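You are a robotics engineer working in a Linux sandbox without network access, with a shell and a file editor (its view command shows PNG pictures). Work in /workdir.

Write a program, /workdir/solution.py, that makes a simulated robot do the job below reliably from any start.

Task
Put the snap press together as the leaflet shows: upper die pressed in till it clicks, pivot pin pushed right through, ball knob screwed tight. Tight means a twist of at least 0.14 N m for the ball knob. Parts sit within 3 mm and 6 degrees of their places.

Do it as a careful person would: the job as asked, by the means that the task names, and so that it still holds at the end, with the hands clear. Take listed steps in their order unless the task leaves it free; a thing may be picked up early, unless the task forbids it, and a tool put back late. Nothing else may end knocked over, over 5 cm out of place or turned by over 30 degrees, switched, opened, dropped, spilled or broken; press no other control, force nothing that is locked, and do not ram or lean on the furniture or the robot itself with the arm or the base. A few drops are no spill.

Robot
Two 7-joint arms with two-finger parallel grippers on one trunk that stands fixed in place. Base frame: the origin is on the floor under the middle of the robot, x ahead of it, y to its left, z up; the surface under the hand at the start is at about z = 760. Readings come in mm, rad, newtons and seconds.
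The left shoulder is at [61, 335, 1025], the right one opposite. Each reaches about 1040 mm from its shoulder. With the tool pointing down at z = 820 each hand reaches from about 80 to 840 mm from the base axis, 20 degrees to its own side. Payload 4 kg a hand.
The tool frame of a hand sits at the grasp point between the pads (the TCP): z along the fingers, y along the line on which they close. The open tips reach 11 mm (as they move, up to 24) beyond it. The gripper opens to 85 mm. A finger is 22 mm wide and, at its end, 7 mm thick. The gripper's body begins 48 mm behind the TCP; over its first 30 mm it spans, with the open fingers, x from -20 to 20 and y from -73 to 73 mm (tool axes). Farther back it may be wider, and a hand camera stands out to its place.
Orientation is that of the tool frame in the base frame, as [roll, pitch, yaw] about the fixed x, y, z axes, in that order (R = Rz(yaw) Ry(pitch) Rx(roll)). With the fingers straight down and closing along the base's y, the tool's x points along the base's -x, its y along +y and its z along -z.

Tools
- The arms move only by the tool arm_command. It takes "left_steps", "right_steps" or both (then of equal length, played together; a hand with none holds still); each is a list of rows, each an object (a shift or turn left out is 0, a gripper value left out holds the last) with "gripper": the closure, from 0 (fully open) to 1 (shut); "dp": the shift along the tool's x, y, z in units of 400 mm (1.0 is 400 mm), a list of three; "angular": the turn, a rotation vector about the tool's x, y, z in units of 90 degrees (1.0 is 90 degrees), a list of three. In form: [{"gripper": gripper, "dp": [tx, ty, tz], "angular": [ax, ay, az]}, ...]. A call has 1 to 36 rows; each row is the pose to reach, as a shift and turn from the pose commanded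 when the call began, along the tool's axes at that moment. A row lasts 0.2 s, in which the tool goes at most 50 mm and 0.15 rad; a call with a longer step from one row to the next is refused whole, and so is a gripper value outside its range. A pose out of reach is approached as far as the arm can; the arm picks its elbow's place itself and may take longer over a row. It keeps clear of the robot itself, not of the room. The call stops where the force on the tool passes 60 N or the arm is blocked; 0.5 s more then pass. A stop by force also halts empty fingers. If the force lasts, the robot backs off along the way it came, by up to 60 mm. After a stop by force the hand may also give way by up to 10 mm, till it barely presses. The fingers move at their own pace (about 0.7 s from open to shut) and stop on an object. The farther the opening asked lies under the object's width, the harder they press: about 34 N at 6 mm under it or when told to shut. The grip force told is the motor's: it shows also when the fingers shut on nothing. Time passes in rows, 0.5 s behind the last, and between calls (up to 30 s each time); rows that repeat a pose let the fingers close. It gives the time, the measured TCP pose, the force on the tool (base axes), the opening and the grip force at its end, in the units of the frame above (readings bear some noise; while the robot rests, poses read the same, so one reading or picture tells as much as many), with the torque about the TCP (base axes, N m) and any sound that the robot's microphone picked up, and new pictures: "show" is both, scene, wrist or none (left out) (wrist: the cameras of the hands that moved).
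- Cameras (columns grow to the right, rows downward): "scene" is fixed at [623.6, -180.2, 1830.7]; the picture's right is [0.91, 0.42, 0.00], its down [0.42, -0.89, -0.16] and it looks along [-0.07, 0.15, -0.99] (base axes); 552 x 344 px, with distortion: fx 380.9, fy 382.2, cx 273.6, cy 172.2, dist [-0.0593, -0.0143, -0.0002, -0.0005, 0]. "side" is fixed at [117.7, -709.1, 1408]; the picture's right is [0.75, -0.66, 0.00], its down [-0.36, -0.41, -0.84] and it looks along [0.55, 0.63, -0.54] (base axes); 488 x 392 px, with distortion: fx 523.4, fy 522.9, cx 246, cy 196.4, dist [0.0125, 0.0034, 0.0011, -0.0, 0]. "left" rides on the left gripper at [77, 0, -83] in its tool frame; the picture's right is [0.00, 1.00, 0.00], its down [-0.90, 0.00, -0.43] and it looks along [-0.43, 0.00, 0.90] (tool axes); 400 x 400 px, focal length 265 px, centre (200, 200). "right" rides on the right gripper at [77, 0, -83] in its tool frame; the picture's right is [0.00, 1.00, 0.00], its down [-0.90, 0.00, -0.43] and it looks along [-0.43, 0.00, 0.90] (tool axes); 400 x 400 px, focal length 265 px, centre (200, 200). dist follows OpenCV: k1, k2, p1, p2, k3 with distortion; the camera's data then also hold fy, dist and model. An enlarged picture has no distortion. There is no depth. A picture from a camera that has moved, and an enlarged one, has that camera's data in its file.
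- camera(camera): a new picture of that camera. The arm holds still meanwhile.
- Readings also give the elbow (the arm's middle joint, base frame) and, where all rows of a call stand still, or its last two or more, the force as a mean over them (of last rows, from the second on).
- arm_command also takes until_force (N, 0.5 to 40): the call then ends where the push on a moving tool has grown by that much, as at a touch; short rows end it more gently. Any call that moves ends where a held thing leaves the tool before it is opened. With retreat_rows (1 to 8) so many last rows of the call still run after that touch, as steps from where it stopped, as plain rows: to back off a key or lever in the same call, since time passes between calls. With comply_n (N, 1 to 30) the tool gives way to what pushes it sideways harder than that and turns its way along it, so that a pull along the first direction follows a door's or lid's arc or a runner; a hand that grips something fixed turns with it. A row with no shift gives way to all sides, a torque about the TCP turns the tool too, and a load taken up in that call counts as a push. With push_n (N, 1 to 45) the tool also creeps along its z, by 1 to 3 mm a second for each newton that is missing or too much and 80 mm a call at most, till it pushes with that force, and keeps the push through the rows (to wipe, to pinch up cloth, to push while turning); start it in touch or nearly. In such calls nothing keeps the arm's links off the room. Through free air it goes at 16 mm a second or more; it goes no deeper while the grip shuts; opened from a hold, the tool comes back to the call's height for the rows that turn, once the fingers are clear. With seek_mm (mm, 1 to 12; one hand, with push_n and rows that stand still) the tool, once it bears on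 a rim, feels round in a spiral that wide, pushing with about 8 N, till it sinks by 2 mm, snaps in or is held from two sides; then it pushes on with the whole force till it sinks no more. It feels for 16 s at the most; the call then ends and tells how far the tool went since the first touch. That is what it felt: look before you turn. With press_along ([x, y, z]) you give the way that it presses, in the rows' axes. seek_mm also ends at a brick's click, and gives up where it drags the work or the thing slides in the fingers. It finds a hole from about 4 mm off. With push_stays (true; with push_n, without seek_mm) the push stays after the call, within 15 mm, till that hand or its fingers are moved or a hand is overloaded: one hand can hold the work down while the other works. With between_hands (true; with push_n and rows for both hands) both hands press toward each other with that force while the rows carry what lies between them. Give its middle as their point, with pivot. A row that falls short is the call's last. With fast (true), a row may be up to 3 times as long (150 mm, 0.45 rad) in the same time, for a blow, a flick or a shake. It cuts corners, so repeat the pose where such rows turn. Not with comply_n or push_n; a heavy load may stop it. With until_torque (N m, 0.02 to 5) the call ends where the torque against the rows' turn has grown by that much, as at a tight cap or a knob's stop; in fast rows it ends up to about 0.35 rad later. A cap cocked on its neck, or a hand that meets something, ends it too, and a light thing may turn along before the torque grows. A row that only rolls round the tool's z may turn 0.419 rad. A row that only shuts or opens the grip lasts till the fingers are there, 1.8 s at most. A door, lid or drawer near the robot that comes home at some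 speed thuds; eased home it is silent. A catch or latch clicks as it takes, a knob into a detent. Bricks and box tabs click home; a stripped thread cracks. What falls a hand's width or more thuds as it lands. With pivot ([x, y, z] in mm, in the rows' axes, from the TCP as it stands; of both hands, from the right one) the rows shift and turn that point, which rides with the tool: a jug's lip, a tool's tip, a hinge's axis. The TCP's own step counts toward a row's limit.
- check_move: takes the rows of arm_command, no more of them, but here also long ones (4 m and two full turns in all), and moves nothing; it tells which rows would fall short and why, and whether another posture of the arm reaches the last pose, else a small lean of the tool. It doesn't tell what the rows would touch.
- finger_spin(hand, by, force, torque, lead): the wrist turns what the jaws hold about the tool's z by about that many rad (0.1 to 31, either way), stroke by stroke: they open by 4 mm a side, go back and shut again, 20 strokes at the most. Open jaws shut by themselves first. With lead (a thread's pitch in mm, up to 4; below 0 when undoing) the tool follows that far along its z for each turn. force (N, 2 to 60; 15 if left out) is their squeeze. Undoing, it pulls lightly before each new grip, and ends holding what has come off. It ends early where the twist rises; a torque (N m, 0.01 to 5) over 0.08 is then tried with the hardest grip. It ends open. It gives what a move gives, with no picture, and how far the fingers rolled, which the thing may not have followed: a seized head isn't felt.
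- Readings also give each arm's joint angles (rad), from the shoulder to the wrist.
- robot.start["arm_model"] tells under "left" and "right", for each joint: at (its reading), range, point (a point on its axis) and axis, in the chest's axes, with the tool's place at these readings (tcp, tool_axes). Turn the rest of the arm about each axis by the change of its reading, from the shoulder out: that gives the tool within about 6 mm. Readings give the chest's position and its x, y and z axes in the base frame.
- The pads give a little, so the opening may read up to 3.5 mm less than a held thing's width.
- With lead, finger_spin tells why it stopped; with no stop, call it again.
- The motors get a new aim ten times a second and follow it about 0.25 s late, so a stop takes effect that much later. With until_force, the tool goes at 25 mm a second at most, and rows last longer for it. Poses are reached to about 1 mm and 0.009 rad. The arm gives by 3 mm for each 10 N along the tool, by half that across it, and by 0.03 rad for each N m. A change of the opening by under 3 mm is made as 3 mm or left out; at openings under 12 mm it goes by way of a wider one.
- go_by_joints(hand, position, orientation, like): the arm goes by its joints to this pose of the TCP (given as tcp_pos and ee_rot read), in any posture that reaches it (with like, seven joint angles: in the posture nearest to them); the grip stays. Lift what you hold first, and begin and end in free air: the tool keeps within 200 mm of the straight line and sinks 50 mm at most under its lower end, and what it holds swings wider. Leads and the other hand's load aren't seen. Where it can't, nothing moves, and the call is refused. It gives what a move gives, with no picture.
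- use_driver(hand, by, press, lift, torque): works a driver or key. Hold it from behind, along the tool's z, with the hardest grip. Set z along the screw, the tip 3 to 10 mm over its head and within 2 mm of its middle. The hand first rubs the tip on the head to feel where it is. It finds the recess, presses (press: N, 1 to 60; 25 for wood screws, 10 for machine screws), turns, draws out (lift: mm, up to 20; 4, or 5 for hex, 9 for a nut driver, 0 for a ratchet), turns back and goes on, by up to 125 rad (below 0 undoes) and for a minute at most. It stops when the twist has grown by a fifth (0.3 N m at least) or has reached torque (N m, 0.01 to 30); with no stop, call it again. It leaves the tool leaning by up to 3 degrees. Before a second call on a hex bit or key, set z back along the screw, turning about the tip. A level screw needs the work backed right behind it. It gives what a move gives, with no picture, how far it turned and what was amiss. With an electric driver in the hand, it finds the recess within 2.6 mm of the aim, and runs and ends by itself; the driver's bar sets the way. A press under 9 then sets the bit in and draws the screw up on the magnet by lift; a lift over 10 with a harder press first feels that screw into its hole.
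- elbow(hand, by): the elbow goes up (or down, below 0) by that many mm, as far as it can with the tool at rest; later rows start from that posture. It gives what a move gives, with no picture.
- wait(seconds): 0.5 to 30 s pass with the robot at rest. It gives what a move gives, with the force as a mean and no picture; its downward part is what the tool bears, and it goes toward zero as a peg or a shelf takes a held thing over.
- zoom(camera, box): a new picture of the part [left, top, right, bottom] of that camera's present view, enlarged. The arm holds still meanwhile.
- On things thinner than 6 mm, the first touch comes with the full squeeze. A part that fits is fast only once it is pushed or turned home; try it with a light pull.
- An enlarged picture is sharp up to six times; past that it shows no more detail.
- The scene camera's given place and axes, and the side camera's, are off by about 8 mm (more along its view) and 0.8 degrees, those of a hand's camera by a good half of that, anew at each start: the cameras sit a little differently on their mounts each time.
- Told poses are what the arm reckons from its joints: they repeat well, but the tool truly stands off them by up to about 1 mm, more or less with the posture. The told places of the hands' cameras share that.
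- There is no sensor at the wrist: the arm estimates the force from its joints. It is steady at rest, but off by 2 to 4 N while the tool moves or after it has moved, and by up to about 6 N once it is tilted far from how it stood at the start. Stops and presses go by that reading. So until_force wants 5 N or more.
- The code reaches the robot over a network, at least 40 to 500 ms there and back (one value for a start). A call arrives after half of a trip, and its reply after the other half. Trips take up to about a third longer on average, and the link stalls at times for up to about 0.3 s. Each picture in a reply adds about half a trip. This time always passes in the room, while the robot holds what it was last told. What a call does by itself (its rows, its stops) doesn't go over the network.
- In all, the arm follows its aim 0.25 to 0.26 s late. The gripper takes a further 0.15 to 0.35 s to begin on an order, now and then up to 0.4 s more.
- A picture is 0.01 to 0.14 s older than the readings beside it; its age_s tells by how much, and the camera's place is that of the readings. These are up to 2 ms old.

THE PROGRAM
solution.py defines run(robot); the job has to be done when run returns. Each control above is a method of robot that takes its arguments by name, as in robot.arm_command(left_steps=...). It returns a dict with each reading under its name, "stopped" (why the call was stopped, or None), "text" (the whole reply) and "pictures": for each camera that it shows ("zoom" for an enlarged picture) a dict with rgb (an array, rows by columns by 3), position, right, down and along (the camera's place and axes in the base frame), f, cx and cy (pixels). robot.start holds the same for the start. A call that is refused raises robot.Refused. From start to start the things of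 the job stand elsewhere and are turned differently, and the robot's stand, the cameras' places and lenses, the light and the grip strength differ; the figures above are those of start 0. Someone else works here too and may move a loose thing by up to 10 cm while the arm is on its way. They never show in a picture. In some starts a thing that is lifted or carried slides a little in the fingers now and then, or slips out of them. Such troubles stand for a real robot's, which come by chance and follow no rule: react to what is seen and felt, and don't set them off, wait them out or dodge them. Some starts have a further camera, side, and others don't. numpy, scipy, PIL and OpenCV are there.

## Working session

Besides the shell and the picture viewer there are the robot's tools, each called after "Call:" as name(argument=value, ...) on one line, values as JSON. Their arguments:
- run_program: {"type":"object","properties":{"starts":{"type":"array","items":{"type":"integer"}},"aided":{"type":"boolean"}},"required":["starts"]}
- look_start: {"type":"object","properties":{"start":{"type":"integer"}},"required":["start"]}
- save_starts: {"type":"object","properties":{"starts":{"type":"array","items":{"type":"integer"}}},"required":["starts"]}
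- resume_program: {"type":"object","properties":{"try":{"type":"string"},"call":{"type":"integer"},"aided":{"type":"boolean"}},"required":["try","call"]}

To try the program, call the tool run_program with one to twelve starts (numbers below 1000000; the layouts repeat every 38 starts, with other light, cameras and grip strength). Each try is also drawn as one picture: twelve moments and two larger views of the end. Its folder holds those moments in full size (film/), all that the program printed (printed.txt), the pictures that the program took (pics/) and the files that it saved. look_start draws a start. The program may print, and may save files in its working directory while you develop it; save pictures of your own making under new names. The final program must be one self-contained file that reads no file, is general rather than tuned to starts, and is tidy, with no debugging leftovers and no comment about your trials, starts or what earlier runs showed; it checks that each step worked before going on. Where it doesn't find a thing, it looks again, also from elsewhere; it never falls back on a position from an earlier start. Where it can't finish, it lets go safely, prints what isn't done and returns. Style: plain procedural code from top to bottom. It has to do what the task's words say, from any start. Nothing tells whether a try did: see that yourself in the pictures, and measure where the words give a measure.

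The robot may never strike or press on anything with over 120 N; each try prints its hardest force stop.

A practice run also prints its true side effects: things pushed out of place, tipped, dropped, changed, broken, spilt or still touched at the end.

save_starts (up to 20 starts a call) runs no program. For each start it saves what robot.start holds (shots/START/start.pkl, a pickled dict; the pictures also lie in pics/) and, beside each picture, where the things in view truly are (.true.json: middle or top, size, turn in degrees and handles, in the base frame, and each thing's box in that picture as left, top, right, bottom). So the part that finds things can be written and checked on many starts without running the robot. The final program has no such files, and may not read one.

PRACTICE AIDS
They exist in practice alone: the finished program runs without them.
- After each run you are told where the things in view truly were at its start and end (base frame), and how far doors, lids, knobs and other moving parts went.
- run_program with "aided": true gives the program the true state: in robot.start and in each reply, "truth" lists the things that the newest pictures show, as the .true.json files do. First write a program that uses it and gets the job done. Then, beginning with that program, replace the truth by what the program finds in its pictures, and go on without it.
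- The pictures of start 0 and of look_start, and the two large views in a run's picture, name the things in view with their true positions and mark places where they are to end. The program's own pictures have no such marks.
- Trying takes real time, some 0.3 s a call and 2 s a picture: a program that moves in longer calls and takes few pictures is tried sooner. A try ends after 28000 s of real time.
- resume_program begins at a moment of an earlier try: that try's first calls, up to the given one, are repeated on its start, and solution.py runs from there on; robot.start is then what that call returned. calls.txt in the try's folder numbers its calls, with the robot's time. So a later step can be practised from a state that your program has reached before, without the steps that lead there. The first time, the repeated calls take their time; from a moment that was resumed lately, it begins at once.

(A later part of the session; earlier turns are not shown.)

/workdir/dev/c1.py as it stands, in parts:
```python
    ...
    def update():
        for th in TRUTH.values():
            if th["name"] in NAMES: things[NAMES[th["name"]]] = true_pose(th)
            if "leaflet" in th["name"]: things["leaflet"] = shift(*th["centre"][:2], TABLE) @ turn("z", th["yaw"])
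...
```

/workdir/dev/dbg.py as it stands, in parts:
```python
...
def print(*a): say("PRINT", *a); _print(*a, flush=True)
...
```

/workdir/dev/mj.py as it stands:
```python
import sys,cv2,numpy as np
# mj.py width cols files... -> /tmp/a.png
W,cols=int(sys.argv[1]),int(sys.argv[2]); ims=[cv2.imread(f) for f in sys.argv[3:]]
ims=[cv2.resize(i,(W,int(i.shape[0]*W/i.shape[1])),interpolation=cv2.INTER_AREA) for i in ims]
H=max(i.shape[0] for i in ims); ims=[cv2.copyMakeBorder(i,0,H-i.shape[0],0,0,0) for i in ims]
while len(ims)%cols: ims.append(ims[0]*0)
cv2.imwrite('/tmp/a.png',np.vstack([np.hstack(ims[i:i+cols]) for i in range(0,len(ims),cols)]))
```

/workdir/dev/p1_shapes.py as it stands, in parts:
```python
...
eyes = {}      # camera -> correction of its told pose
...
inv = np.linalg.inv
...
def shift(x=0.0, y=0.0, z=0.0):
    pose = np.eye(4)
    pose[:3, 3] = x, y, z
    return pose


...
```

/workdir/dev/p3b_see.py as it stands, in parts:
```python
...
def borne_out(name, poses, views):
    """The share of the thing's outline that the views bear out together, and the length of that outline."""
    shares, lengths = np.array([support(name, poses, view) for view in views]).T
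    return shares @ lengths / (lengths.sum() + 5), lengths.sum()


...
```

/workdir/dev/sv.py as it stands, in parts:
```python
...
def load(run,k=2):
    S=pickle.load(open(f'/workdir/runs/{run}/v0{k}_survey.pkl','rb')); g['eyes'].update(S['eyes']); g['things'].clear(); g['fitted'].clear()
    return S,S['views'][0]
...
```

```bash
cd /workdir/dev; sed -n 1,60p p1_shapes.py; grep -n "def scene" -A12 p1_shapes.py; sed -n 278,322p p3b_see.py; ls ../runs | tail -22; ls ../runs/055_start32 | head -80
```

```text
"""Put the snap press together as its leaflet shows.

Poses are 4 x 4 matrices, lengths are in mm. Every thing is a few convex solids; the same
solids serve to find it in the pictures and to keep the arms clear of it.
"""
import functools
import itertools

import cv2
import numpy as np
from scipy.sparse.csgraph import dijkstra
from scipy.spatial import ConvexHull
from scipy.spatial.distance import cdist
from scipy.spatial.transform import Rotation

TABLE = 760.0
HANDS = ("left", "right")
OTHER = {"left": "right", "right": "left"}
SIDE = {"left": 1, "right": -1}

link = {}      # the robot and its newest readings
arms = {}      # hand -> its kinematic model
eyes = {}      # camera -> correction of its told pose
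things = {}    # name -> pose of each thing that stands on the table
fitted = {}    # name -> pose, in the frame's axes, of each part that is in the press
held = {}      # hand -> (name, pose in the tool's axes, width between the pads)
chance = np.random.default_rng(0)


class Setback(Exception):
    """A step went amiss and has to be taken up again."""


# ---------------------------------------------------------------- poses

inv = np.linalg.inv
norm = np.linalg.norm


def shift(x=0.0, y=0.0, z=0.0):
    pose = np.eye(4)
    pose[:3, 3] = x, y, z
    return pose


def spin(vector):
    pose = np.eye(4)
    pose[:3, :3] = Rotation.from_rotvec(vector).as_matrix()
    return pose


def turn(axis, degrees):
    return spin(np.eye(3)["xyz".index(axis)] * np.radians(degrees))


def unit(vector):
    return vector / norm(vector, axis=-1, keepdims=True)


def placed(pose, points):
209:def scene(without=()):
210-    """All that stands on the table, as name -> pose."""
211-    poses = dict(things)
212-    poses.update({name: things["frame"] @ pose for name, pose in fitted.items()})
213-    return {name: pose for name, pose in poses.items() if name not in without}
214-
215-
                offsets, clear = nearest_edges(view, spots, normals, max(2, round(reach / np.median(sizes))))
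                eye = eye_of(view)
                normals = np.c_[normals, -(normals * (spots + 0.5 - view["centre"])).sum(1) / view["f"]] @ eye[:3, :3].T
                row = np.zeros((len(points), len(spreads) // 6, 6))
                row[:, k] = rates(axes, points, normals)
                row[:, len(free) + v] = -rates(eye, points, normals)
                if calibrate:
                    row[:, -1] = row[:, len(free) + v]
                rows.append(row.reshape(len(points), -1))
                errors.append(offsets * sizes)
                weights.append(clear / (0.3 + sizes) ** 2)
        rows, errors, weights = np.vstack(rows), np.concatenate(errors), np.concatenate(weights)
        present = np.concatenate([amount(inv(axes) @ poses[name] @ inv(expected) @ axes) for name, (axes, _, expected) in free.items()]
                                 + [amount(view["nudge"]) for view in views] + [amount(eyes[camera]) for camera in cameras])
        change = np.zeros(len(spreads))
        for _ in range(8):
            weighted = rows.T * (weights / (1 + ((errors - rows @ change) / (0.3 * reach)) ** 2))
            change = np.linalg.solve(weighted @ rows + np.diag(spreads ** -2.0), weighted @ errors - present / spreads ** 2)
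        moves = iter([twist(part) for part in change.reshape(-1, 6)])
        for name, (axes, _, _) in free.items():
            poses[name] = axes @ next(moves) @ inv(axes) @ poses[name]
        for view in views:
            view["nudge"] = view["nudge"] @ next(moves)
        for camera in cameras:
            eyes[camera] = eyes[camera] @ next(moves)
    return poses


NUDGE = np.array([0.6, 0.6, 0.6, 0.1, 0.1, 0.1])
MOUNTING = np.array([5, 5, 7, 0.5, 0.5, 0.5])
STANDING = np.array([6, 6, 0.5, 0.1, 0.1, 6])
LYING = np.array([4, 4, 4, 4, 4, 8])
FALLEN = np.array([3, 3, 3, 12, 12, 12])
ASKEW = np.array([4, 4, 5, 0.7, 0.7, 0.5])


def refined(name, pose, views, known, spread):
    """The thing's pose from a rough one."""
    axes = shift(*middle_of(name, pose)) @ turn("z", heading(pose))
    squares = placed(inv(axes), corners(name, pose)) ** 2
    radii = np.sqrt((squares.sum(1, keepdims=True) - squares).max(0))
    spread = np.r_[spread[:3], np.minimum(spread[3:], np.degrees(6 / radii))]
    poses = {**known, name: pose}
    for part in (1, 0.6, 0.3):
        poses[name] = snap(name, poses, views, axes, spread * part)
051_start58
051_start59
051_start61
051_start62
051_start65
051_start97
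051_start99
052_start103
053_start61
054_start28
054_start29
054_start30
054_start31
054_start32
054_start33
054_start34
054_start35
054_start36
054_start37
055_start28
055_start32
055_start36
calls.txt
film
film.png
log.txt
pics
printed.txt
solution.py
state_208.pkl
state_293.pkl
state_396.pkl
state_469.pkl
state_498.pkl
state_67.pkl
v01_survey.jpg
v01_survey.pkl
v02_survey.jpg
v02_survey.pkl
v03_r_lowerdie.jpg
v03_r_lowerdie.pkl
v04_r_knob.jpg
v04_r_knob.pkl
v05_r_ram.jpg
v05_r_ram.pkl
v06_m_lowerdie.jpg
v06_m_lowerdie.pkl
v07_m_lowerdie.jpg
v07_m_lowerdie.pkl
v08_m_lowerdie.jpg
v08_m_lowerdie.pkl
v09_r_spring.jpg
v09_r_spring.pkl
v10_r_upperdie.jpg
v10_r_upperdie.pkl
v11_m_spring.jpg
v11_m_spring.pkl
v12_m_spring.jpg
v12_m_spring.pkl
v13_r_ram.jpg
v13_r_ram.pkl
v14_r_knob.jpg
v14_r_knob.pkl
v15_m_ram.jpg
v15_m_ram.pkl
v16_m_ram.jpg
v16_m_ram.pkl
v17_m_ram.jpg
v17_m_ram.pkl
v18_m_ram.jpg
v18_m_ram.pkl
v19_r_upperdie.jpg
v19_r_upperdie.pkl
v20_m_upperdie.jpg
v20_m_upperdie.pkl
v21_survey.jpg
v21_survey.pkl
v22_m_ram.jpg
v22_m_ram.pkl
v23_r_upperdie.jpg
v23_r_upperdie.pkl
v24_r_upperdie.jpg
v24_r_upperdie.pkl
v25_r_upperdie.jpg
v25_r_upperdie.pkl
v26_survey.jpg
v26_survey.pkl
v27_r_upperdie.jpg
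v27_r_upperdie.pkl
v28_r_upperdie.jpg
v28_r_upperdie.pkl
v29_r_pin.jpg
v29_r_pin.pkl
v30_m_upperdie.jpg
v30_m_upperdie.pkl
v31_m_upperdie.jpg
v31_m_upperdie.pkl
```

```bash
cd /workdir/runs; cat 054_start32/printed.txt | head -30; grep -v carry 055_start32/log.txt | sed -n '/upper die/,$p' | cut -c1-190 | head -80; tail -5 054_start32/calls.txt | cut -c1-200; ls 054_start32/pics | tail -5
```

```text
lower die: the lower die slipped out of the fingers
upper die: the upper die slipped out of the fingers
upper die: the right arm fell short
upper die: the upper die slipped out of the fingers
upper die: the right arm met something
upper die: the upper die was not found
upper die: the upper die was not found
upper die: the upper die was not found
upper die: the upper die was not found
upper die: the upper die was not found
Not done: upper die, lever, pin, knob, tightening, straightening.
[396 777s] ===== upper die
[411 799s]  v19_r_upperdie [532.2 147.  772.4] z[0. 0. 1.] sup 0.95 truth [533.0, 147.0, 772.0] y-83.0 t180
[411 799s]  examine upper die [532. 147. 772.] True
[411 800s]  plan left stem slope 89 cost 6.6 12
[415 810s]  last_look left upper die [ 0.19  0.15 -0.21]
[420 815s]  grip left upper die 16.1 -> 7.9 [0.4 0.  0.8]
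[422 820s]  hand_over left [552. 155. 860.]
[435 845s]  v20_m_upperdie moved [-0.4  -0.86 -0.78] [-0.3 -0.3  0.2] sup [0.95 0.97] [0. 0.] frame moved [-0.4 -0. ] 
[447 858s]  grip right upper die 30.5 -> 21.6 [-1.7 -1.   0. ]
[469 905s]  STOPPED go_by_joints stopped (right hand): the held thing left the tool; the commanded pose is now the measured one
[469 905s]    LOST go r upper die [ 607. -278.] h110 tilt 0 t803.3 o0.0 stopped (right hand): the held thing left the tool; the comm
[469 905s]  TEXT heard: thud
[469 905s] PRINT upper die: the upper die slipped out of the fingers
[469 905s] ===== recover
[482 920s]  v21_survey fra[608 -90 873] lea[858  51 892] kno[633  74 804] lev[446 -13 777] pin[ 514 -294  778] cra[ 521 -298  770] rac[638 120 773] res[ 373 -224  768] upp[ 607 -278  772] lo
[498 950s]  v22_m_ram moved [ 0.49 -0.48  0.09] [ 0.1 -0.1 -0. ] sup [0.97 0.81] [0.76 0.86] frame moved [ 0.3 -0.5] 
[498 950s]  check ram -0.19 d[-0.08  0.48 -0.19] tilt[ 0.2 -0.2] yaw -0.0 truth [602.0, -119.0, 910.0] y-103.0 t180
[498 950s] ===== upper die
[500 953s]  v23_r_upperdie None truth [551.0, -379.0, 770.0] y-55.0 t49
[503 958s]  v24_r_upperdie None truth [551.0, -379.0, 770.0] y-55.0 t49
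[506 965s]  v25_r_upperdie None truth [551.0, -379.0, 770.0] y-55.0 t49
[506 965s]  examine upper die [ 607. -278.  772.] False
[519 979s]  v26_survey fra[608 -89 873] lea[858  51 892] kno[633  74 804] lev[446 -13 777] pin[ 514 -294  778] cra[ 521 -298  770] rac[638 120 773] res[ 373 -224  768] lower die:NONE spring:
[519 979s]  novelties [array([ 551., -379.]), array([641., 167.]), array([637., 122.])]
[525 989s]  v27_r_upperdie [ 548.3 -387.4  771. ] z[-0.19 -0.98 -0.06] sup 0.50 truth [551.0, -379.0, 770.0] y-55.0 t49
[530 1004s]  v28_r_upperdie [ 550.6 -379.6  769.3] z[ 0.45  0.6  -0.67] sup 0.90 truth [551.0, -379.0, 770.0] y-55.0 t49
[530 1004s]  v29_r_pin [ 516.5 -299.9  779.1] z[-0.94  0.32  0.1 ] sup 0.74 truth [514.0, -293.0, 778.0] y-117.0 t90
[530 1004s]  examine upper die [ 551. -379.  772.] True
[530 1005s]  plan right body slope 40 cost 3.2 12
[536 1019s]  last_look right upper die [0.35 0.63 0.45]
[548 1029s]  grip right upper die 31.2 -> 21.6 [-1.1 -1.3 -0.7]
[609 1155s]  v30_m_upperdie moved [-0.09 -0.32 -1.38] [-0.1  1.6 -0. ] sup [0.95 0.98 0.97] [0.97 0.58 0.88] frame moved [-0.8  0.1] 
[619 1192s]  press l 40.0 z 981.5 [38.1 -2.1]
[620 1199s]  press l 40.0 z 981.2 [40.9 -2. ]
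[620 1199s]  hold_down left 40 True [-5.3  3.7 40.9] slope 47
[634 1245s]  press r 12 z -1.6 [ 41.  -11.2]
[635 1254s]  press r 17 z -1.4 [ 41.2 -17.6]
[636 1262s]  TEXT heard: snap
[636 1262s]  press r 22 z -0.2 [ 41.3 -21.9]
[637 1269s]  press r 2 z -0.5 [41.  -1.8]
[661 1310s]  v31_m_upperdie moved [-0.13  0.94 -0.32] [-0.   0.2  0.3] sup [1.   0.99] [0.94 0.83] frame moved [-0.3  0.5] 
[661 1310s]  check upper die -0.27 d[ 0.25  0.36 -0.27] tilt[ 0.2 -0. ] yaw 0.5 truth [602.0, -119.0, 860.0] y-23.0 t180
[665 1317s] PRINT The press is put together.
1362 2295.8 s go_by_joints
1363 2298.1 s go_by_joints
1364 2298.2 s zoom
1365 2301.0 s go_by_joints
1366 2302.8 s go_by_joints
996_zoom.png
997_zoom.json
997_zoom.png
998_zoom.json
998_zoom.png
```

```bash
cd /workdir/runs; ls 054_start32/pics/*scene.png | tail -3; ls 054_start32/film | tail -4; cd ../dev; python3 mj.py 1000 1 $(ls ../runs/054_start32/pics/*scene.png | sort -V | tail -1)
```

```text
054_start32/pics/904_scene.png
054_start32/pics/939_scene.png
054_start32/pics/990_scene.png
08_1699s.png
09_1965s.png
10_2138s.png
11_2303s.png
```

View /tmp/a.png

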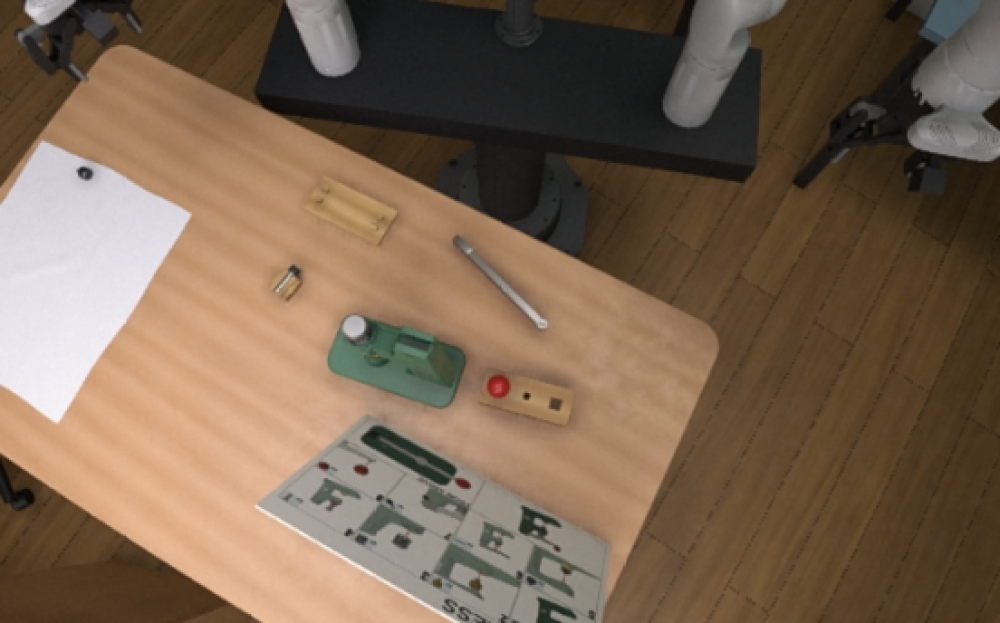

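```bash
cd /workdir/dev; cat sh.py | head -30; cat ../runs/0[45]*/log.txt 2>/dev/null | grep -E " grip (left|right)" | python3 -c "
import sys,re,collections,numpy as np
d=collections.defaultdict(list)
for l in sys.stdin:
    m=re.search(r'grip \w+ ([a-z ]+) ([\d.]+) -> ([\d.]+)',l)
    if m: d[(m[1],round((float(m[2])-8.5)/3)*3)].append(float(m[3]))
for k in sorted(d): v=np.array(d[k]); print(k,len(v),v.min(),np.median(v),v.max())
"
```

```text
import sys,glob,pickle,numpy as np
sys.path.insert(0,'/workdir/dev')
g={}; exec(''.join(open('/workdir/dev/'+f).read() for f in 'p1_shapes.py p2_arm.py p3a_take.py p3b_see.py p3c_find.py p4_plan.py p5_job.py'.split()),g)
if __name__=='__main__':
  R={}
  for f in sorted(glob.glob('/workdir/runs/05[15]_*/v*_m_*.pkl')+glob.glob('/workdir/runs/047_*/v*_m_*.pkl')):
    S=pickle.load(open(f,'rb')); tag=f.split('_m_')[1][:-4]
    name=[n for n in g['SEATS'] if n.replace(' ','')==tag][0]
    if name not in [h[0] for h in S['held'].values()] or len(S['views'])<2: continue
    g['eyes'].update(S['eyes'])
    sh,ln=g['borne_out'](name,S['poses'],S['views']); R.setdefault(name,[]).append((round(sh,2),int(ln),f.split('/')[-2][4:]+'/'+f.split('/')[-1][:3]))
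  for n,v in R.items(): v.sort(); print(n,len(v),'median',v[len(v)//2][:2],[(float(a),b,c) for a,b,c in v[:4]])
('knob', 36) 35 35.1 35.3 35.7
('lever', 12) 35 11.8 12.0 12.2
('lever', 21) 14 21.9 22.0 22.5
('lower die', 9) 2 9.5 9.7 9.9
('lower die', 24) 46 22.1 23.6 24.2
('pin', 9) 1 7.9 7.9 7.9
('pin', 18) 37 17.2 17.6 18.0
('ram', 15) 40 15.8 16.0 16.1
('ram', 18) 1 16.0 16.0 16.0
('ram', 33) 1 32.9 32.9 32.9
('spring', 30) 25 30.4 31.2 31.7
('spring', 33) 14 30.5 31.299999999999997 31.7
('upper die', 6) 11 7.5 8.1 8.1
('upper die', 9) 37 7.5 8.0 8.2
('upper die', 21) 43 21.1 21.6 22.1
('upper die', 24) 5 21.1 21.6 21.6
```

```bash
cd /workdir/dev; cat > sp.py <<'E'
import glob,pickle,sys
for f in "p1_shapes.py p2_arm.py p3a_take.py p3b_see.py p3c_find.py p4_plan.py p5_job.py".split(): exec(open(f).read())
out=[]
for f in sorted(glob.glob("../runs/0[45]*/v*_m_ram.pkl")):
    D=pickle.load(open(f,"rb"))
    if len(D["views"])<3 or not D["held"]: continue
    eyes.clear(); eyes.update(D["eyes"]); P=D["poses"]
    if "spring" not in P: continue
    s,l=borne_out("spring",P,D["views"])
    Q={**P,"spring":P["frame"]@shift(x=28)@inv(P["frame"])@P["spring"]}
    out.append((s,l,borne_out("spring",Q,D["views"])[0],f[8:32]))
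for o in sorted(out)[:12]: print("%.2f len %d null %.2f %s"%o)
print(len(out),np.median([o[0] for o in out]),np.quantile([o[2] for o in out],[.5,.9,1]))
E
python3 sp.py
```

```text
0.55 len 153 null 0.18 046_start118/v15_m_ram.p
0.56 len 140 null 0.11 047_start21/v15_m_ram.pk
0.57 len 139 null 0.11 047_start21/v16_m_ram.pk
0.58 len 152 null 0.11 046_start119/v13_m_ram.p
0.60 len 149 null 0.15 051_start97/v13_m_ram.pk
0.60 len 227 null 0.07 046_start132/v14_m_ram.p
0.60 len 221 null 0.07 047_start24/v22_m_ram.pk
0.62 len 158 null 0.37 051_start59/v20_m_ram.pk
0.62 len 98 null 0.14 055_start32/v15_m_ram.pk
0.66 len 138 null 0.29 046_start133/v21_m_ram.p
0.67 len 129 null 0.26 051_start61/v13_m_ram.pk
0.68 len 131 null 0.20 055_start32/v16_m_ram.pk
47 0.7426781208194042 [0.22750956 0.31870111 0.40355662]
```

```bash
cd /workdir/runs; for s in 28 32 36; do echo == $s; cat 055_start$s/log.txt | python3 -c "
import sys,re
seq=[]
def fl():
    global seq
    if seq: print(seq[0][0],len(seq),' '.join('%s/%s'%(h,t) for n,h,t in seq))
    seq=[]
for l in sys.stdin:
    m=re.search(r'(carry|LOST) \w+ (\w) ([a-z ]+) \[.*h(-?\d+) tilt (\d+)',l)
    if m: seq.append((m[3]+' '+m[2],m[4]+('!' if m[1]=='LOST' else ''),m[5]))
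    elif 'grip' in l or '=====' in l: fl()
fl()
"; done; cat ../dev/feas.py | head -70; cat ../dev/st.py | head -40
```

```text
== 28
lower die l 15 66/0 55/0 42/0 30/0 48/0 70/0 44/0 44/0 44/0 44/0 44/0 44/0 44/0 44/0 44/0
spring r 24 135/0 199/0 218/0 239/0 260/0 278/0 247/0 213/0 162/0 162/0 161/0 162/0 161/0 161/0 161/0 161/0 161/0 161/0 161/0 161/0 161/0 161/0 161/0 161/0
ram r 32 53/1 37/0 32/1 29/1 29/1 34/0 70/2 112/2 161/2 217/0 190/0 190/0 190/0 190/0 190/0 190/0 190/0 191/0 191/0 191/0 191/0 191/0 191/0 191/0 191/0 189/0 189/0 189/0 189/0 189/0 189/0 189/0
ram r 37 204/4 189/9 173/13 158/18 144/22 130/27 105/35 84/42 67/49 57/55 53/59 70/58 87/57 104/57 122/57 142/57 163/58 182/58 203/59 203/59 203/59 203/59 203/59 203/59 203/59 203/59 203/59 203/59 203/59 203/59 203/59 203/59 203/59 203/59 203/59 203/59 203/59
ram r 43 203/59 203/59 192/59 186/59 183/61 184/63 188/66 190/67 194/69 199/70 203/72 208/74 214/76 201/59 198/50 197/41 198/31 201/21 208/10 218/0 189/0 189/0 189/0 189/0 189/0 189/0 189/0 189/0 189/0 189/0 189/0 189/0 189/0 189/0 189/0 189/0 189/0 189/0 189/0 189/0 189/0 189/0 189/0
upper die l 14 58/31 74/46 84/52 94/57 92/63 92/68 93/78 92/78 93/78 93/78 93/78 93/78 93/78 93/78
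upper die r 39 90/75 90/75 61/75 51/73 77/69 136/62 84/70 52/71 37/56 52/43 76/29 107/14 123/7 138/0 111/0 81/0 73/0 73/0 73/0 73/0 73/0 73/0 73/0 73/0 73/0 73/0 73/0 73/0 73/0 73/0 73/0 73/0 73/0 73/0 72/0 74/0 74/0 74/0 74/0
== 32
lower die r 47 72/0 60/0 51/2 51/2 57/2 70/0 46/0 46/0 49/0 50/0 50/0 50/0 50/0 50/0 50/0 50/0 50/0 50/0 50/0 50/0 50/0 50/0 50/0 50/0 50/0 45/0 45/0 45/0 45/0 45/0 45/0 45/0 45/0 45/0 45/0 45/0 45/0 45/0 45/0 45/0 45/0 45/0 45/0 45/0 45/0 45/0 45/0
spring r 24 52/0 33/0 72/0 93/1 117/2 143/2 170/2 191/1 217/0 162/0 162/0 162/0 162/0 161/0 161/0 161/0 162/0 162/0 162/0 162/0 162/0 161/0 161/0 161/0
ram r 32 64/0 42/0 31/0 28/1 30/1 36/0 79/0 123/0 169/0 218/0 190/0 190/0 190/0 190/0 190/0 190/0 190/0 190/0 190/0 190/0 190/0 190/0 189/0 189/0 189/0 189/0 189/0 189/0 189/0 189/0 189/0 189/0
upper die l 10 25/25 30/49 63/49 63/49 63/49 63/49 63/49 63/49 63/49 63/49
upper die r 18 62/50 62/50 134/50 114/56 98/62 84/68 71/73 51/81 41/85 39/85 42/83 59/74 46/63 55/45 67/34 80/23 96/11 110!/0
upper die r 60 62/129 75/125 89/119 103/112 135/95 168/77 148/75 130/73 113/70 99/66 86/63 80/60 77/57 80/53 42/53 25/51 27/49 36/47 51/44 75/40 78/29 95/22 122/22 158/29 125/22 105/14 101/10 100/6 102/3 108/0 73/0 81/0 74/0 74/0 74/0 74/0 74/0 74/0 74/0 74/0 74/0 74/0 74/0 74/0 74/0 74/0 74/0 74/0 74/0 74/0 74/0 74/0 73/0 73/0 74/0 73/1 73/1 73/1 73/1 73/1
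== 36
lower die l 19 44/0 39/0 51/0 62/0 46/0 46/0 46/0 46/0 46/0 46/0 46/0 46/0 46/0 46/0 46/0 46/0 46/0 46/0 46/0
spring l 20 58/0 45/0 83/1 103/1 122/2 145/2 166/1 189/0 214/0 161/0 161/0 161/0 161/0 161/0 161/0 161/0 161/0 161/0 161/0 161/0
ram l 20 55/0 53/0 53/0 85/1 122/2 166/1 218/0 188/0 188/0 188/0 188/0 188/0 188/0 188/0 188/0 188/0 188/0 188/0 188/0 188/0
upper die l 1 53!/0
upper die l 27 97/91 53/82 31/71 36/44 70/19 88/9 107/0 70/4 54/6 88/0 81/0 74/0 76/0 81/0 74/0 74/0 74/0 74/0 74/0 74/0 74/0 74/0 74/0 75/0 75/0 75/0 75/0
import sys,json,glob,pickle,time,numpy as np
sys.path.insert(0,'/workdir/dev'); import off
g=off.build('p1_shapes.py','p2_arm.py','p3a_take.py','p3b_see.py','p4_plan.py','x0.py'); G=type('G',(),g)
shift,turn=g['shift'],g['turn']
V=off.load(40)
def setup(n):
    T={}
    for f in glob.glob(f'/workdir/shots/{n}/**/*.true.json',recursive=True):
        d=json.load(open(f))
        for t in (d if isinstance(d,list) else d.get('things',[])): T[t['name']]=t
    s=pickle.load(open(f'/workdir/shots/{n}/start.pkl','rb'))
    g['link'].update(V['link'],left_opening=30,right_opening=30,doubt=0)
    for h in ('left','right'):
        g['arms'][h]=g['load_arm'](V['arm_model'][h],np.array(V['chest'])); g['arms'][h]['parked']=g['posture'](h)
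    th=g['things']; th.clear(); g['fitted'].clear(); g['held'].clear()
    for k,t in T.items():
        if k in g['NAMES']: th[g['NAMES'][k]]=g['true_pose'](t)
        if k=='lever rest': th['rest']=shift(*t['centre'][:2],760)@turn('z',t['yaw'])
        if 'leaflet' in k: th['leaflet']=shift(*t['centre'][:2],760)@turn('z',t['yaw'])
        if k=='press lever' and t['tilt']>60: th['lever']=shift(*t['centre'][:2],0)@turn('z',t['yaw'])@g['laid']('lever',turn('x',90))
        if k=='press lever' and 0<t['tilt']<60: th['lever']=g['raised'](th['lever'],8)
    if 'ram' not in th: return False
    y=T['square ram']['yaw']
    th['rack']=shift(*(th['ram'][:2,3]+th['knob'][:2,3])/2,760)@turn('z',y)
    if 'leaflet' not in th: th['leaflet']=shift(*th['ram'][:2,3],760)@turn('z',y)@shift(80,230,0)
    th['cradle']=shift(*th['pin'][:2,3],760)@turn('z',g['heading'](th['pin']@g['FLAT']))@shift(x=21)
    g['link']['places']=np.array([g['middle_of'](k,th[k])[:2] for k in th if k!='leaflet'])
    return True
def desc(name,grip): 
    p=grip['pose']; return '%s/%d%s'%(grip['zone'],round(np.degrees(np.arcsin(-p[2,2]))),'f' if p[2,0]<-0.01 else '')
def way(h,a,b):
    t=time.time(); w=g['find_way'](h,a,b,g['scene']())
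    if w is None: return '[NOWAY]'
    stops=[s for x,y in zip(w,w[1:]) for s in g['short_swings'](h,x,y)]
    P=g['forward'](g['arms'][h],stops)[0]@g['held'][h][1]
    return '[%d/%d h%d %.0fs]'%(len(w)-1,len(stops),np.median(P[:,2,3])-760,time.time()-t)
if __name__=='__main__':
  inv=np.linalg.inv
  for n in map(int,sys.argv[1:]):
    if not setup(n): continue
    out=[]; t0=time.time()
    for name in g['SEATS']:
        on=g['onward_costs'](name,g['plan_seat']); relay=min(c.min() for c in on.values())+g['RELAY']; d=name[:3]+':'; g['held'].clear()
        for _ in range(6):
            if not g['held']:
                plans=g['plan_fetch'](name,g['things'][name],on,relay)
                if not plans: d+='NONE(seat %s)'%[round(float(on[h].min()),1) for h in on]; break
                c,h,grip,path,q=plans[0]; pose=inv(g['things'].pop(name))@path[2]; d+='%s %s %.1f'%(h[0],desc(name,grip),c)
                g['held'][h]=(name,inv(pose),grip['width']); g['link'][h+'_opening']=grip['width']; q=g['exact_postures'](h,path[-1],q[None])[0]
            c,path,q2=g['plan_seat'](h,name,g['present_grip'](h))
            m=g['plan_meeting'](h,on,min(c,relay))
            if m:
                d+=way(h,q,m[1]); z=g['middle_of'](name,m[0]@g['held'][h][1])[2]-760
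                g['held'].clear(); h=g['OTHER'][h]; grip,pose,q=m[2:]; d+=' >%s %s z%d'%(h[0],desc(name,grip),z); g['held'][h]=(name,inv(pose),grip['width']); g['link'][h+'_opening']=grip['width']
                q=g['exact_postures'](h,m[0]@inv(inv(m[0])@m[0])@np.eye(4) if 0 else g['forward'](g['arms'][h],q)[0][0]@shift(z=55),q[None])[0]
            elif c<relay: d+=way(h,q,q2)+' seat %.1f'%c; break
            else:
                c,path,q2=g['plan_rest'](h,on); g['things'][name]=path[1]@g['held'][h][1]; g['held'].clear(); relay+=3*g['RELAY']; d+=' RELAY%s %.0f '%(path[1][:2,3].round(),c)
        else: d+=' FAIL'
        out.append(d); g['held'].clear(); g['link'].update(left_opening=30,right_opening=30)
        g['things'].pop(name,None); g['fitted'][name]=g['SEATS'][name]
    g['link'].update(left_opening=85,right_opening=85); c,p,q,h,k,gu=g['plan_turning'](); p=p[1]; out.append('scr:%s %d %.1f guard %s'%(h[0],round(np.degrees(np.arcsin(-p[2,2]))),c,gu and round(gu[0],1)))
    spot=g['before_seat']('pin',5)@shift(z=12); out.append('poke %s'%[round(float(g['plan_touch'](h,[spot],g['robot_balls'](h))[0]),1) for h in ('left','right')])
    print(n,' | '.join(out),'%.0fs'%(time.time()-t0),flush=True)
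from feas import *
np.set_printoptions(precision=2,suppress=True,linewidth=200)
def S(h,q,push):
    T,P,A=g['forward'](g['arms'][h],q); return float(g['strength'](h,T,P[:,3:4],P[:,5:6],push)[0,0])
def place(x,y,yaw):
    setup(0); th=g['things']; L=shift(910+max(0,x-650),-50,760)@turn('z',-108); th.clear(); th['leaflet']=L
    th['frame']=shift(x,y,760)@turn('z',yaw)@shift(x=-30)
    for n in ('lower die','spring','ram'): g['fitted'][n]=g['SEATS'][n]
def low(h,ledge=False):
    name='upper die'
    if ledge:
        balls=g['hand_balls'](8); under,seated=(g['before_seat'](name,d)@g['TURNS']['lower die']@g['LEDGE']['pose'] for d in (7.5,0)); pl=[]
        for up,aside,back in ((0,0,80),(25,0,70),(10,65,45),(10,-65,45)):
            pl.append(g['easiest'](g['rated'](h,g['LEDGE'],[(p,balls) for p in (under@shift(up,aside,-back),under@shift(z=-40),under,seated)],g['scene']([name]),push=g['SNAP'])))
        c,path,q=g['easiest'](pl); at=path[-1]
    else:
        c,path,q=g['easiest'](g['plan_seat'](h,name,gr) for gr in g['GRIPS'][name][:6]); at=path[-2]
    if np.isinf(c): return '   --   '
    q=g['exact_postures'](h,at,q[None])[0]; o=g['OTHER'][h]
    c2,p2,q2=g['plan_touch'](o,[g['things']['frame']@shift(z=200)],g['robot_balls'](o,q),push=-40)
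    return '%s%2.0f/%2.0f c%4.1f'%(h[0],S(h,q,1),0 if np.isinf(c2) else S(o,g['exact_postures'](o,p2[1],q2[None])[0],-1),c)
if __name__=='__main__':
    setup(0); print(S('left',[0.07,1.88,-1.4,1.32,0.59,-0.66,1.17],1),S('left',[0.68,0.76,-0.31,1.11,0.85,0.88,-1.1],-1))
    for x,y in ((723,-258),(662,-193),(696,-70),(526,-155),(467,-26),(670,40)):
        for yaw in (-90,0,90,180):
            place(x,y,yaw); print(x,y,yaw,'|',low('left'),low('right'),'| ledge',low('left',1),low('right',1),flush=True)
```

```bash
cd /workdir/dev; mkdir -p old54; cp p[1-5]*.py old54/; grep -v carry ../runs/055_start28/log.txt | sed -n '/===== ram/,/===== upper/p' | cut -c1-200 | head -30; cat ed.py; sed -n 60,215p p1_shapes.py | grep -n "^def \|^[A-Z]" 
```

```text
[212 433s] ===== ram
[217 444s]  v14_r_ram [510.2 279.7 812.3] z[ 0. -0.  1.] sup 0.90 
[217 444s]  v15_r_knob [557.8 203.2 804.2] z[-0.  0.  1.] sup 0.90 
[217 444s]  examine ram [510. 281. 812.] True
[217 446s]  plan right shank slope 30 cost 0.6 54
[229 468s]  last_look right ram [-1.95  0.56 -0.14]
[237 476s]  grip right ram 24.7 -> 16.1 [ 0.  -0.1 -2.5]
[260 523s]  v16_m_ram moved [-1.    0.35  2.21] [-0.   0.3 -0.1] sup [0.96 0.88 0.97] [0.98 0.9  0.87] frame moved [ 0.2 -0.2] 
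[263 530s]  ease r went 11.5 short 25.67 F [ 2.35 -0.4  -4.6 ]
[263 530s]  seat_ram False d[-0.65 -0.26 74.64] tilt[ 0.1 -0.1] yaw -89.8
[275 554s]  v17_m_ram moved [-0.23  0.08 -0.19] [-0.   0.  -0.1] sup [0.96 0.88 0.96] [0.93 0.84 0.86] frame moved [-0.3  0.1] 
[282 566s]  ease r went 8.8 short 27.45 F [ 2.34  0.81 -2.5 ]
[282 566s]  seat_ram False d[-0.6  -0.34 76.56] tilt[0.3 0.4] yaw -89.9
[293 589s]  v18_m_ram moved [0.4  0.08 0.25] [-0.   0.1 -0. ] sup [0.97 0.87 0.95] [0.95 0.88 0.89] frame moved [ 0.1 -0. ] 
[297 598s]  ease r went 8.0 short 28.95 F [ 0.82 -1.36 -1.9 ]
[297 598s]  seat_ram False d[-0.01  0.34 77.98] tilt[0.1 0.1] yaw -90.0
[299 600s] PRINT ram: the ram didn't go in
[299 600s] ===== recover
[325 640s]  v19_survey fra[635  48 872] lea[746 323 892] kno[558 203 804] lev[ 637 -233  776] pin[787 -22 767] upp[407 230 772] rac[531 240 773] res[ 637 -250  768] lower die:NONE spring:NONE
[339 673s]  v20_m_spring moved [ 2.96 -3.65 -4.53] [-1.3  0.7 -0.2] sup [0.98 0.69] [0.85 0.81] frame moved [ 0.4 -0.3] 
[349 698s]  v21_m_spring moved [0.19 0.29 0.02] [ 0.6  0.3 -0.1] sup [1.   0.62 0.95 0.68] [0.86 0.86 0.92 0.8 ] frame moved [0.1 0.1] 
[349 698s]  check spring -1.62 d[ 0.45  1.41 -1.62] tilt[ 0.  -0.9] yaw 0.2 
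[349 698s] ===== ram
[380 766s]  v22_m_ram moved [-1.24 -0.    5.75] [-0. -3. -0.] sup [0.97 0.86 0.93] [0.92 0.92 0.88] frame moved [-0.2  1.2] 
[387 778s]  ease r went 9.7 short 27.48 F [ 1.04 -1.35  0.5 ]
[387 778s]  seat_ram False d[ 0.22 -1.28 76.79] tilt[0.1 0.8] yaw -90.3
[407 824s]  v23_m_ram moved [ 0.52 -0.19  0.2 ] [0.  0.3 0. ] sup [0.97 0.9  0.84] [0.93 0.96 0.88] frame moved [-0.4 -0.1] 
[418 847s]  ease r went 3.5 short 4.67 F [0.53 0.2  3.8 ]
[419 859s]  STOPPED arm_command stopped in row 8 (right hand): it sank and bears again, or is held from two sides; the commanded pose is now the measured one
[419 859s]  press r 8 z 30.0 [-0.3 -0.1]
def sub(f,a,b):
    f='/workdir/dev/'+f; s=open(f).read(); assert s.count(a)==1,(f,a,s.count(a)); open(f,'w').write(s.replace(a,b))
def between(f,a,b,new):
    f='/workdir/dev/'+f; s=open(f).read(); i=s.index(a); j=s.index(b,i) if b else len(s); open(f,'w').write(s[:i]+new+s[j:])
1:def placed(pose, points):
6:def rotation_of(pose):
10:def heading(pose):
14:def degrees_between(a, b):
18:def raised(pose, height):
22:LEVEL, FLAT, DOWN = np.eye(4), turn("y", 90), turn("y", 180)
27:DIAGONALS = unit(np.array([d for d in itertools.product((-1.0, 0, 1), repeat=3) if any(d)]))
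28:UP = (0, 0, 1)
31:def circle(radius, z, count=36):
36:def lathe(*profile, count=36):
40:def grid(xs, ys, zs):
44:def oblong(x0, x1, y0, y1, z):
48:def slab(core, radius, z0, z1, fillet):
56:def on_edge(points):
61:def solid(points):
70:def shape(solids, lines=()):
77:ANVIL, GUIDE_TOP, FORK_FLOOR, CHEEK = 39.5, 151.8, 197.0, 16.0
78:PIVOT = np.array([85.3, 0, 208.2])
79:STUD = -185.0
80:COLUMN_CORES = ([(19, 116.8), (75, 109), (75, 155.9), (19, 148.8)],
83:CHEEK_CORE = oblong(68.7, 107.4, 200.6, 219.4, 0)
84:LEVER_SIDE = np.array([(17.2, 11, 0), (19.2, 10.2, 0), (20, 8.2, 0), (20, -7.7, 0), (19.2, -9.7, 0), (17.2, -10.5, 0),
86:BALL = [(17.8 * np.cos(a), 19 + 17.8 * np.sin(a)) for a in np.radians(np.linspace(-30, 88, 11))]
88:SHAPES = {
126:SEATS = {
137:def corners(name, pose):
141:def middle_of(name, pose):
146:def lowest(name, pose):
150:def scene(without=()):
```

```bash
cd /workdir/runs; for d in 04[5-7]_* 051_* 055_*; do [ -f $d/log.txt ] && echo "$d $(grep -m1 'check spring' $d/log.txt | sed 's/.*check spring//; s/truth.*//') $(grep seat_ram $d/log.txt | sed 's/.*seat_ram \(.\).*d\[\(.*\)\] tilt.*/\1[\2]/' | tr '\n' ' ')"; done | cut -c1-220; sed -n 88,135p ../dev/p1_shapes.py | grep -n -i -A2 '"spring"\|"ram"'
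```

```text
045_start85  
046_start114  0.20 d[ 0.25 -0.66  0.2 ] tilt[0.3 0.1] yaw 0.4  T[ 0.09  2.19 37.22] 
046_start116  -0.56 d[-0.28 -0.03 -0.56] tilt[-0.2  0.2] yaw 0.1  T[ 0.21  0.83 36.15] 
046_start118  -1.08 d[ 0.49  0.35 -1.08] tilt[0.1 0.8] yaw 0.0  T[-0.6  -0.04 36.96] 
046_start119  -1.75 d[-0.02  0.55 -1.75] tilt[-0.9  0.7] yaw -0.0  T[-0.54 -0.52 36.88] 
046_start123  -0.74 d[ 0.25 -0.38 -0.74] tilt[-0.5  0.7] yaw 0.1  T[ 0.58 -0.71 37.05] 
046_start129  0.39 d[ 0.4  -0.31  0.39] tilt[-0.1  0.6] yaw -0.3  T[-4.1  -0.01 36.11] 
046_start130  0.05 d[ 0.4  -0.24  0.05] tilt[-0.7  0.2] yaw -0.3  F[-0.59 -0.97 76.88] T[ 1.44 -0.64 37.03] 
046_start132  0.42 d[ 0.39 -0.13  0.42] tilt[ 0.2 -0.1] yaw 0.4  T[-3.33  0.49 37.48] 
046_start133  -1.05 d[-0.21 -0.43 -1.05] tilt[-0.1 -0.3] yaw 0.0  T[-0.34  0.4  36.92] 
046_start155  0.29 d[ 0.18 -0.3   0.29] tilt[0.3 0. ] yaw 0.7  T[ 0.45 -2.22 37.43] 
047_start20  0.38 d[ 0.05 -0.32  0.38] tilt[ 0. -0.] yaw -0.2  T[ 0.69  0.34 37.37] 
047_start21  0.11 d[-0.88  1.14  0.11] tilt[ 0.3 -0.3] yaw -0.3  F[ 0.27 -0.26 77.13] T[-1.18  0.96 36.54] 
047_start22  -0.21 d[-0.12  0.34 -0.21] tilt[ 0.1 -1.2] yaw 0.1  T[-0.58 -0.85 36.12] 
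047_start23  -0.43 d[-0.42  0.5  -0.43] tilt[-0.4 -0.5] yaw -0.1  T[ 0.59  0.52 36.98] 
047_start24  -0.46 d[-0.57 -0.06 -0.46] tilt[0.  0.9] yaw 0.3  T[ 0.8   1.   36.49] 
047_start25  -1.15 d[ 0.22 -0.51 -1.15] tilt[ 0.2 -0.8] yaw -0.2  T[ 0.68  0.2  36.29] 
047_start26  -0.44 d[-0.43 -0.3  -0.44] tilt[ 0.2 -0.1] yaw 0.1  T[ 0.19  4.95 38.16] 
047_start27  -1.29 d[ 0.19  0.64 -1.29] tilt[ 0.  -0.2] yaw 0.0  T[ 1.23 -0.06 36.36] 
051_start103  -1.33 d[ 0.34  0.17 -1.33] tilt[-0.1 -0. ] yaw 0.2  T[ 0.11  0.1  37.12] 
051_start58  -0.27 d[ 0.93 -0.32 -0.27] tilt[-1.1 -0.2] yaw -0.3  T[ 0.91 -0.29 37.6 ] 
051_start59  -1.57 d[ 0.47 -0.34 -1.57] tilt[0.3 0.1] yaw -0.3  T[-0.08  0.27 36.8 ] 
051_start61  -1.95 d[ 0.5   1.18 -1.95] tilt[-0.1 -0.5] yaw -0.1  T[ 1.29 -0.23 35.58] 
051_start62  0.06 d[-0.29 -0.07  0.06] tilt[-0.3  0.1] yaw -0.4  T[ 1.9   1.09 36.77] 
051_start65  0.09 d[-0.74 -0.25  0.09] tilt[-0.5 -0.1] yaw 0.0  T[ 0.35  0.44 35.91] 
051_start97  -0.14 d[-0.18  0.32 -0.14] tilt[0.2 0.2] yaw 0.1  T[-0.99  0.51 37.22] 
051_start99  0.07 d[-0.42  0.74  0.07] tilt[0.3 0.4] yaw -0.1  F[-0.16 -0.37 75.65] T[ 0.    1.9  37.61] 
055_start28  -1.40 d[ 0.62  0.85 -1.4 ] tilt[-0.3 -0.3] yaw 0.1  F[-0.65 -0.26 74.64] F[-0.6  -0.34 76.56] F[-0.01  0.34 77.98] F[ 0.22 -1.28 76.79] T[ 0.57  0.33 35.8 ] 
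055_start32  -1.86 d[ 0.09  0.87 -1.86] tilt[ 0.6 -0.1] yaw 0.1  F[-0.24 -0.33 76.78] T[ 0.91  0.45 36.59] 
055_start36  0.37 d[ 0.27 -0.65  0.37] tilt[ 0.4 -0.2] yaw 0.1  T[-4.39  0.23 36.94] 
```

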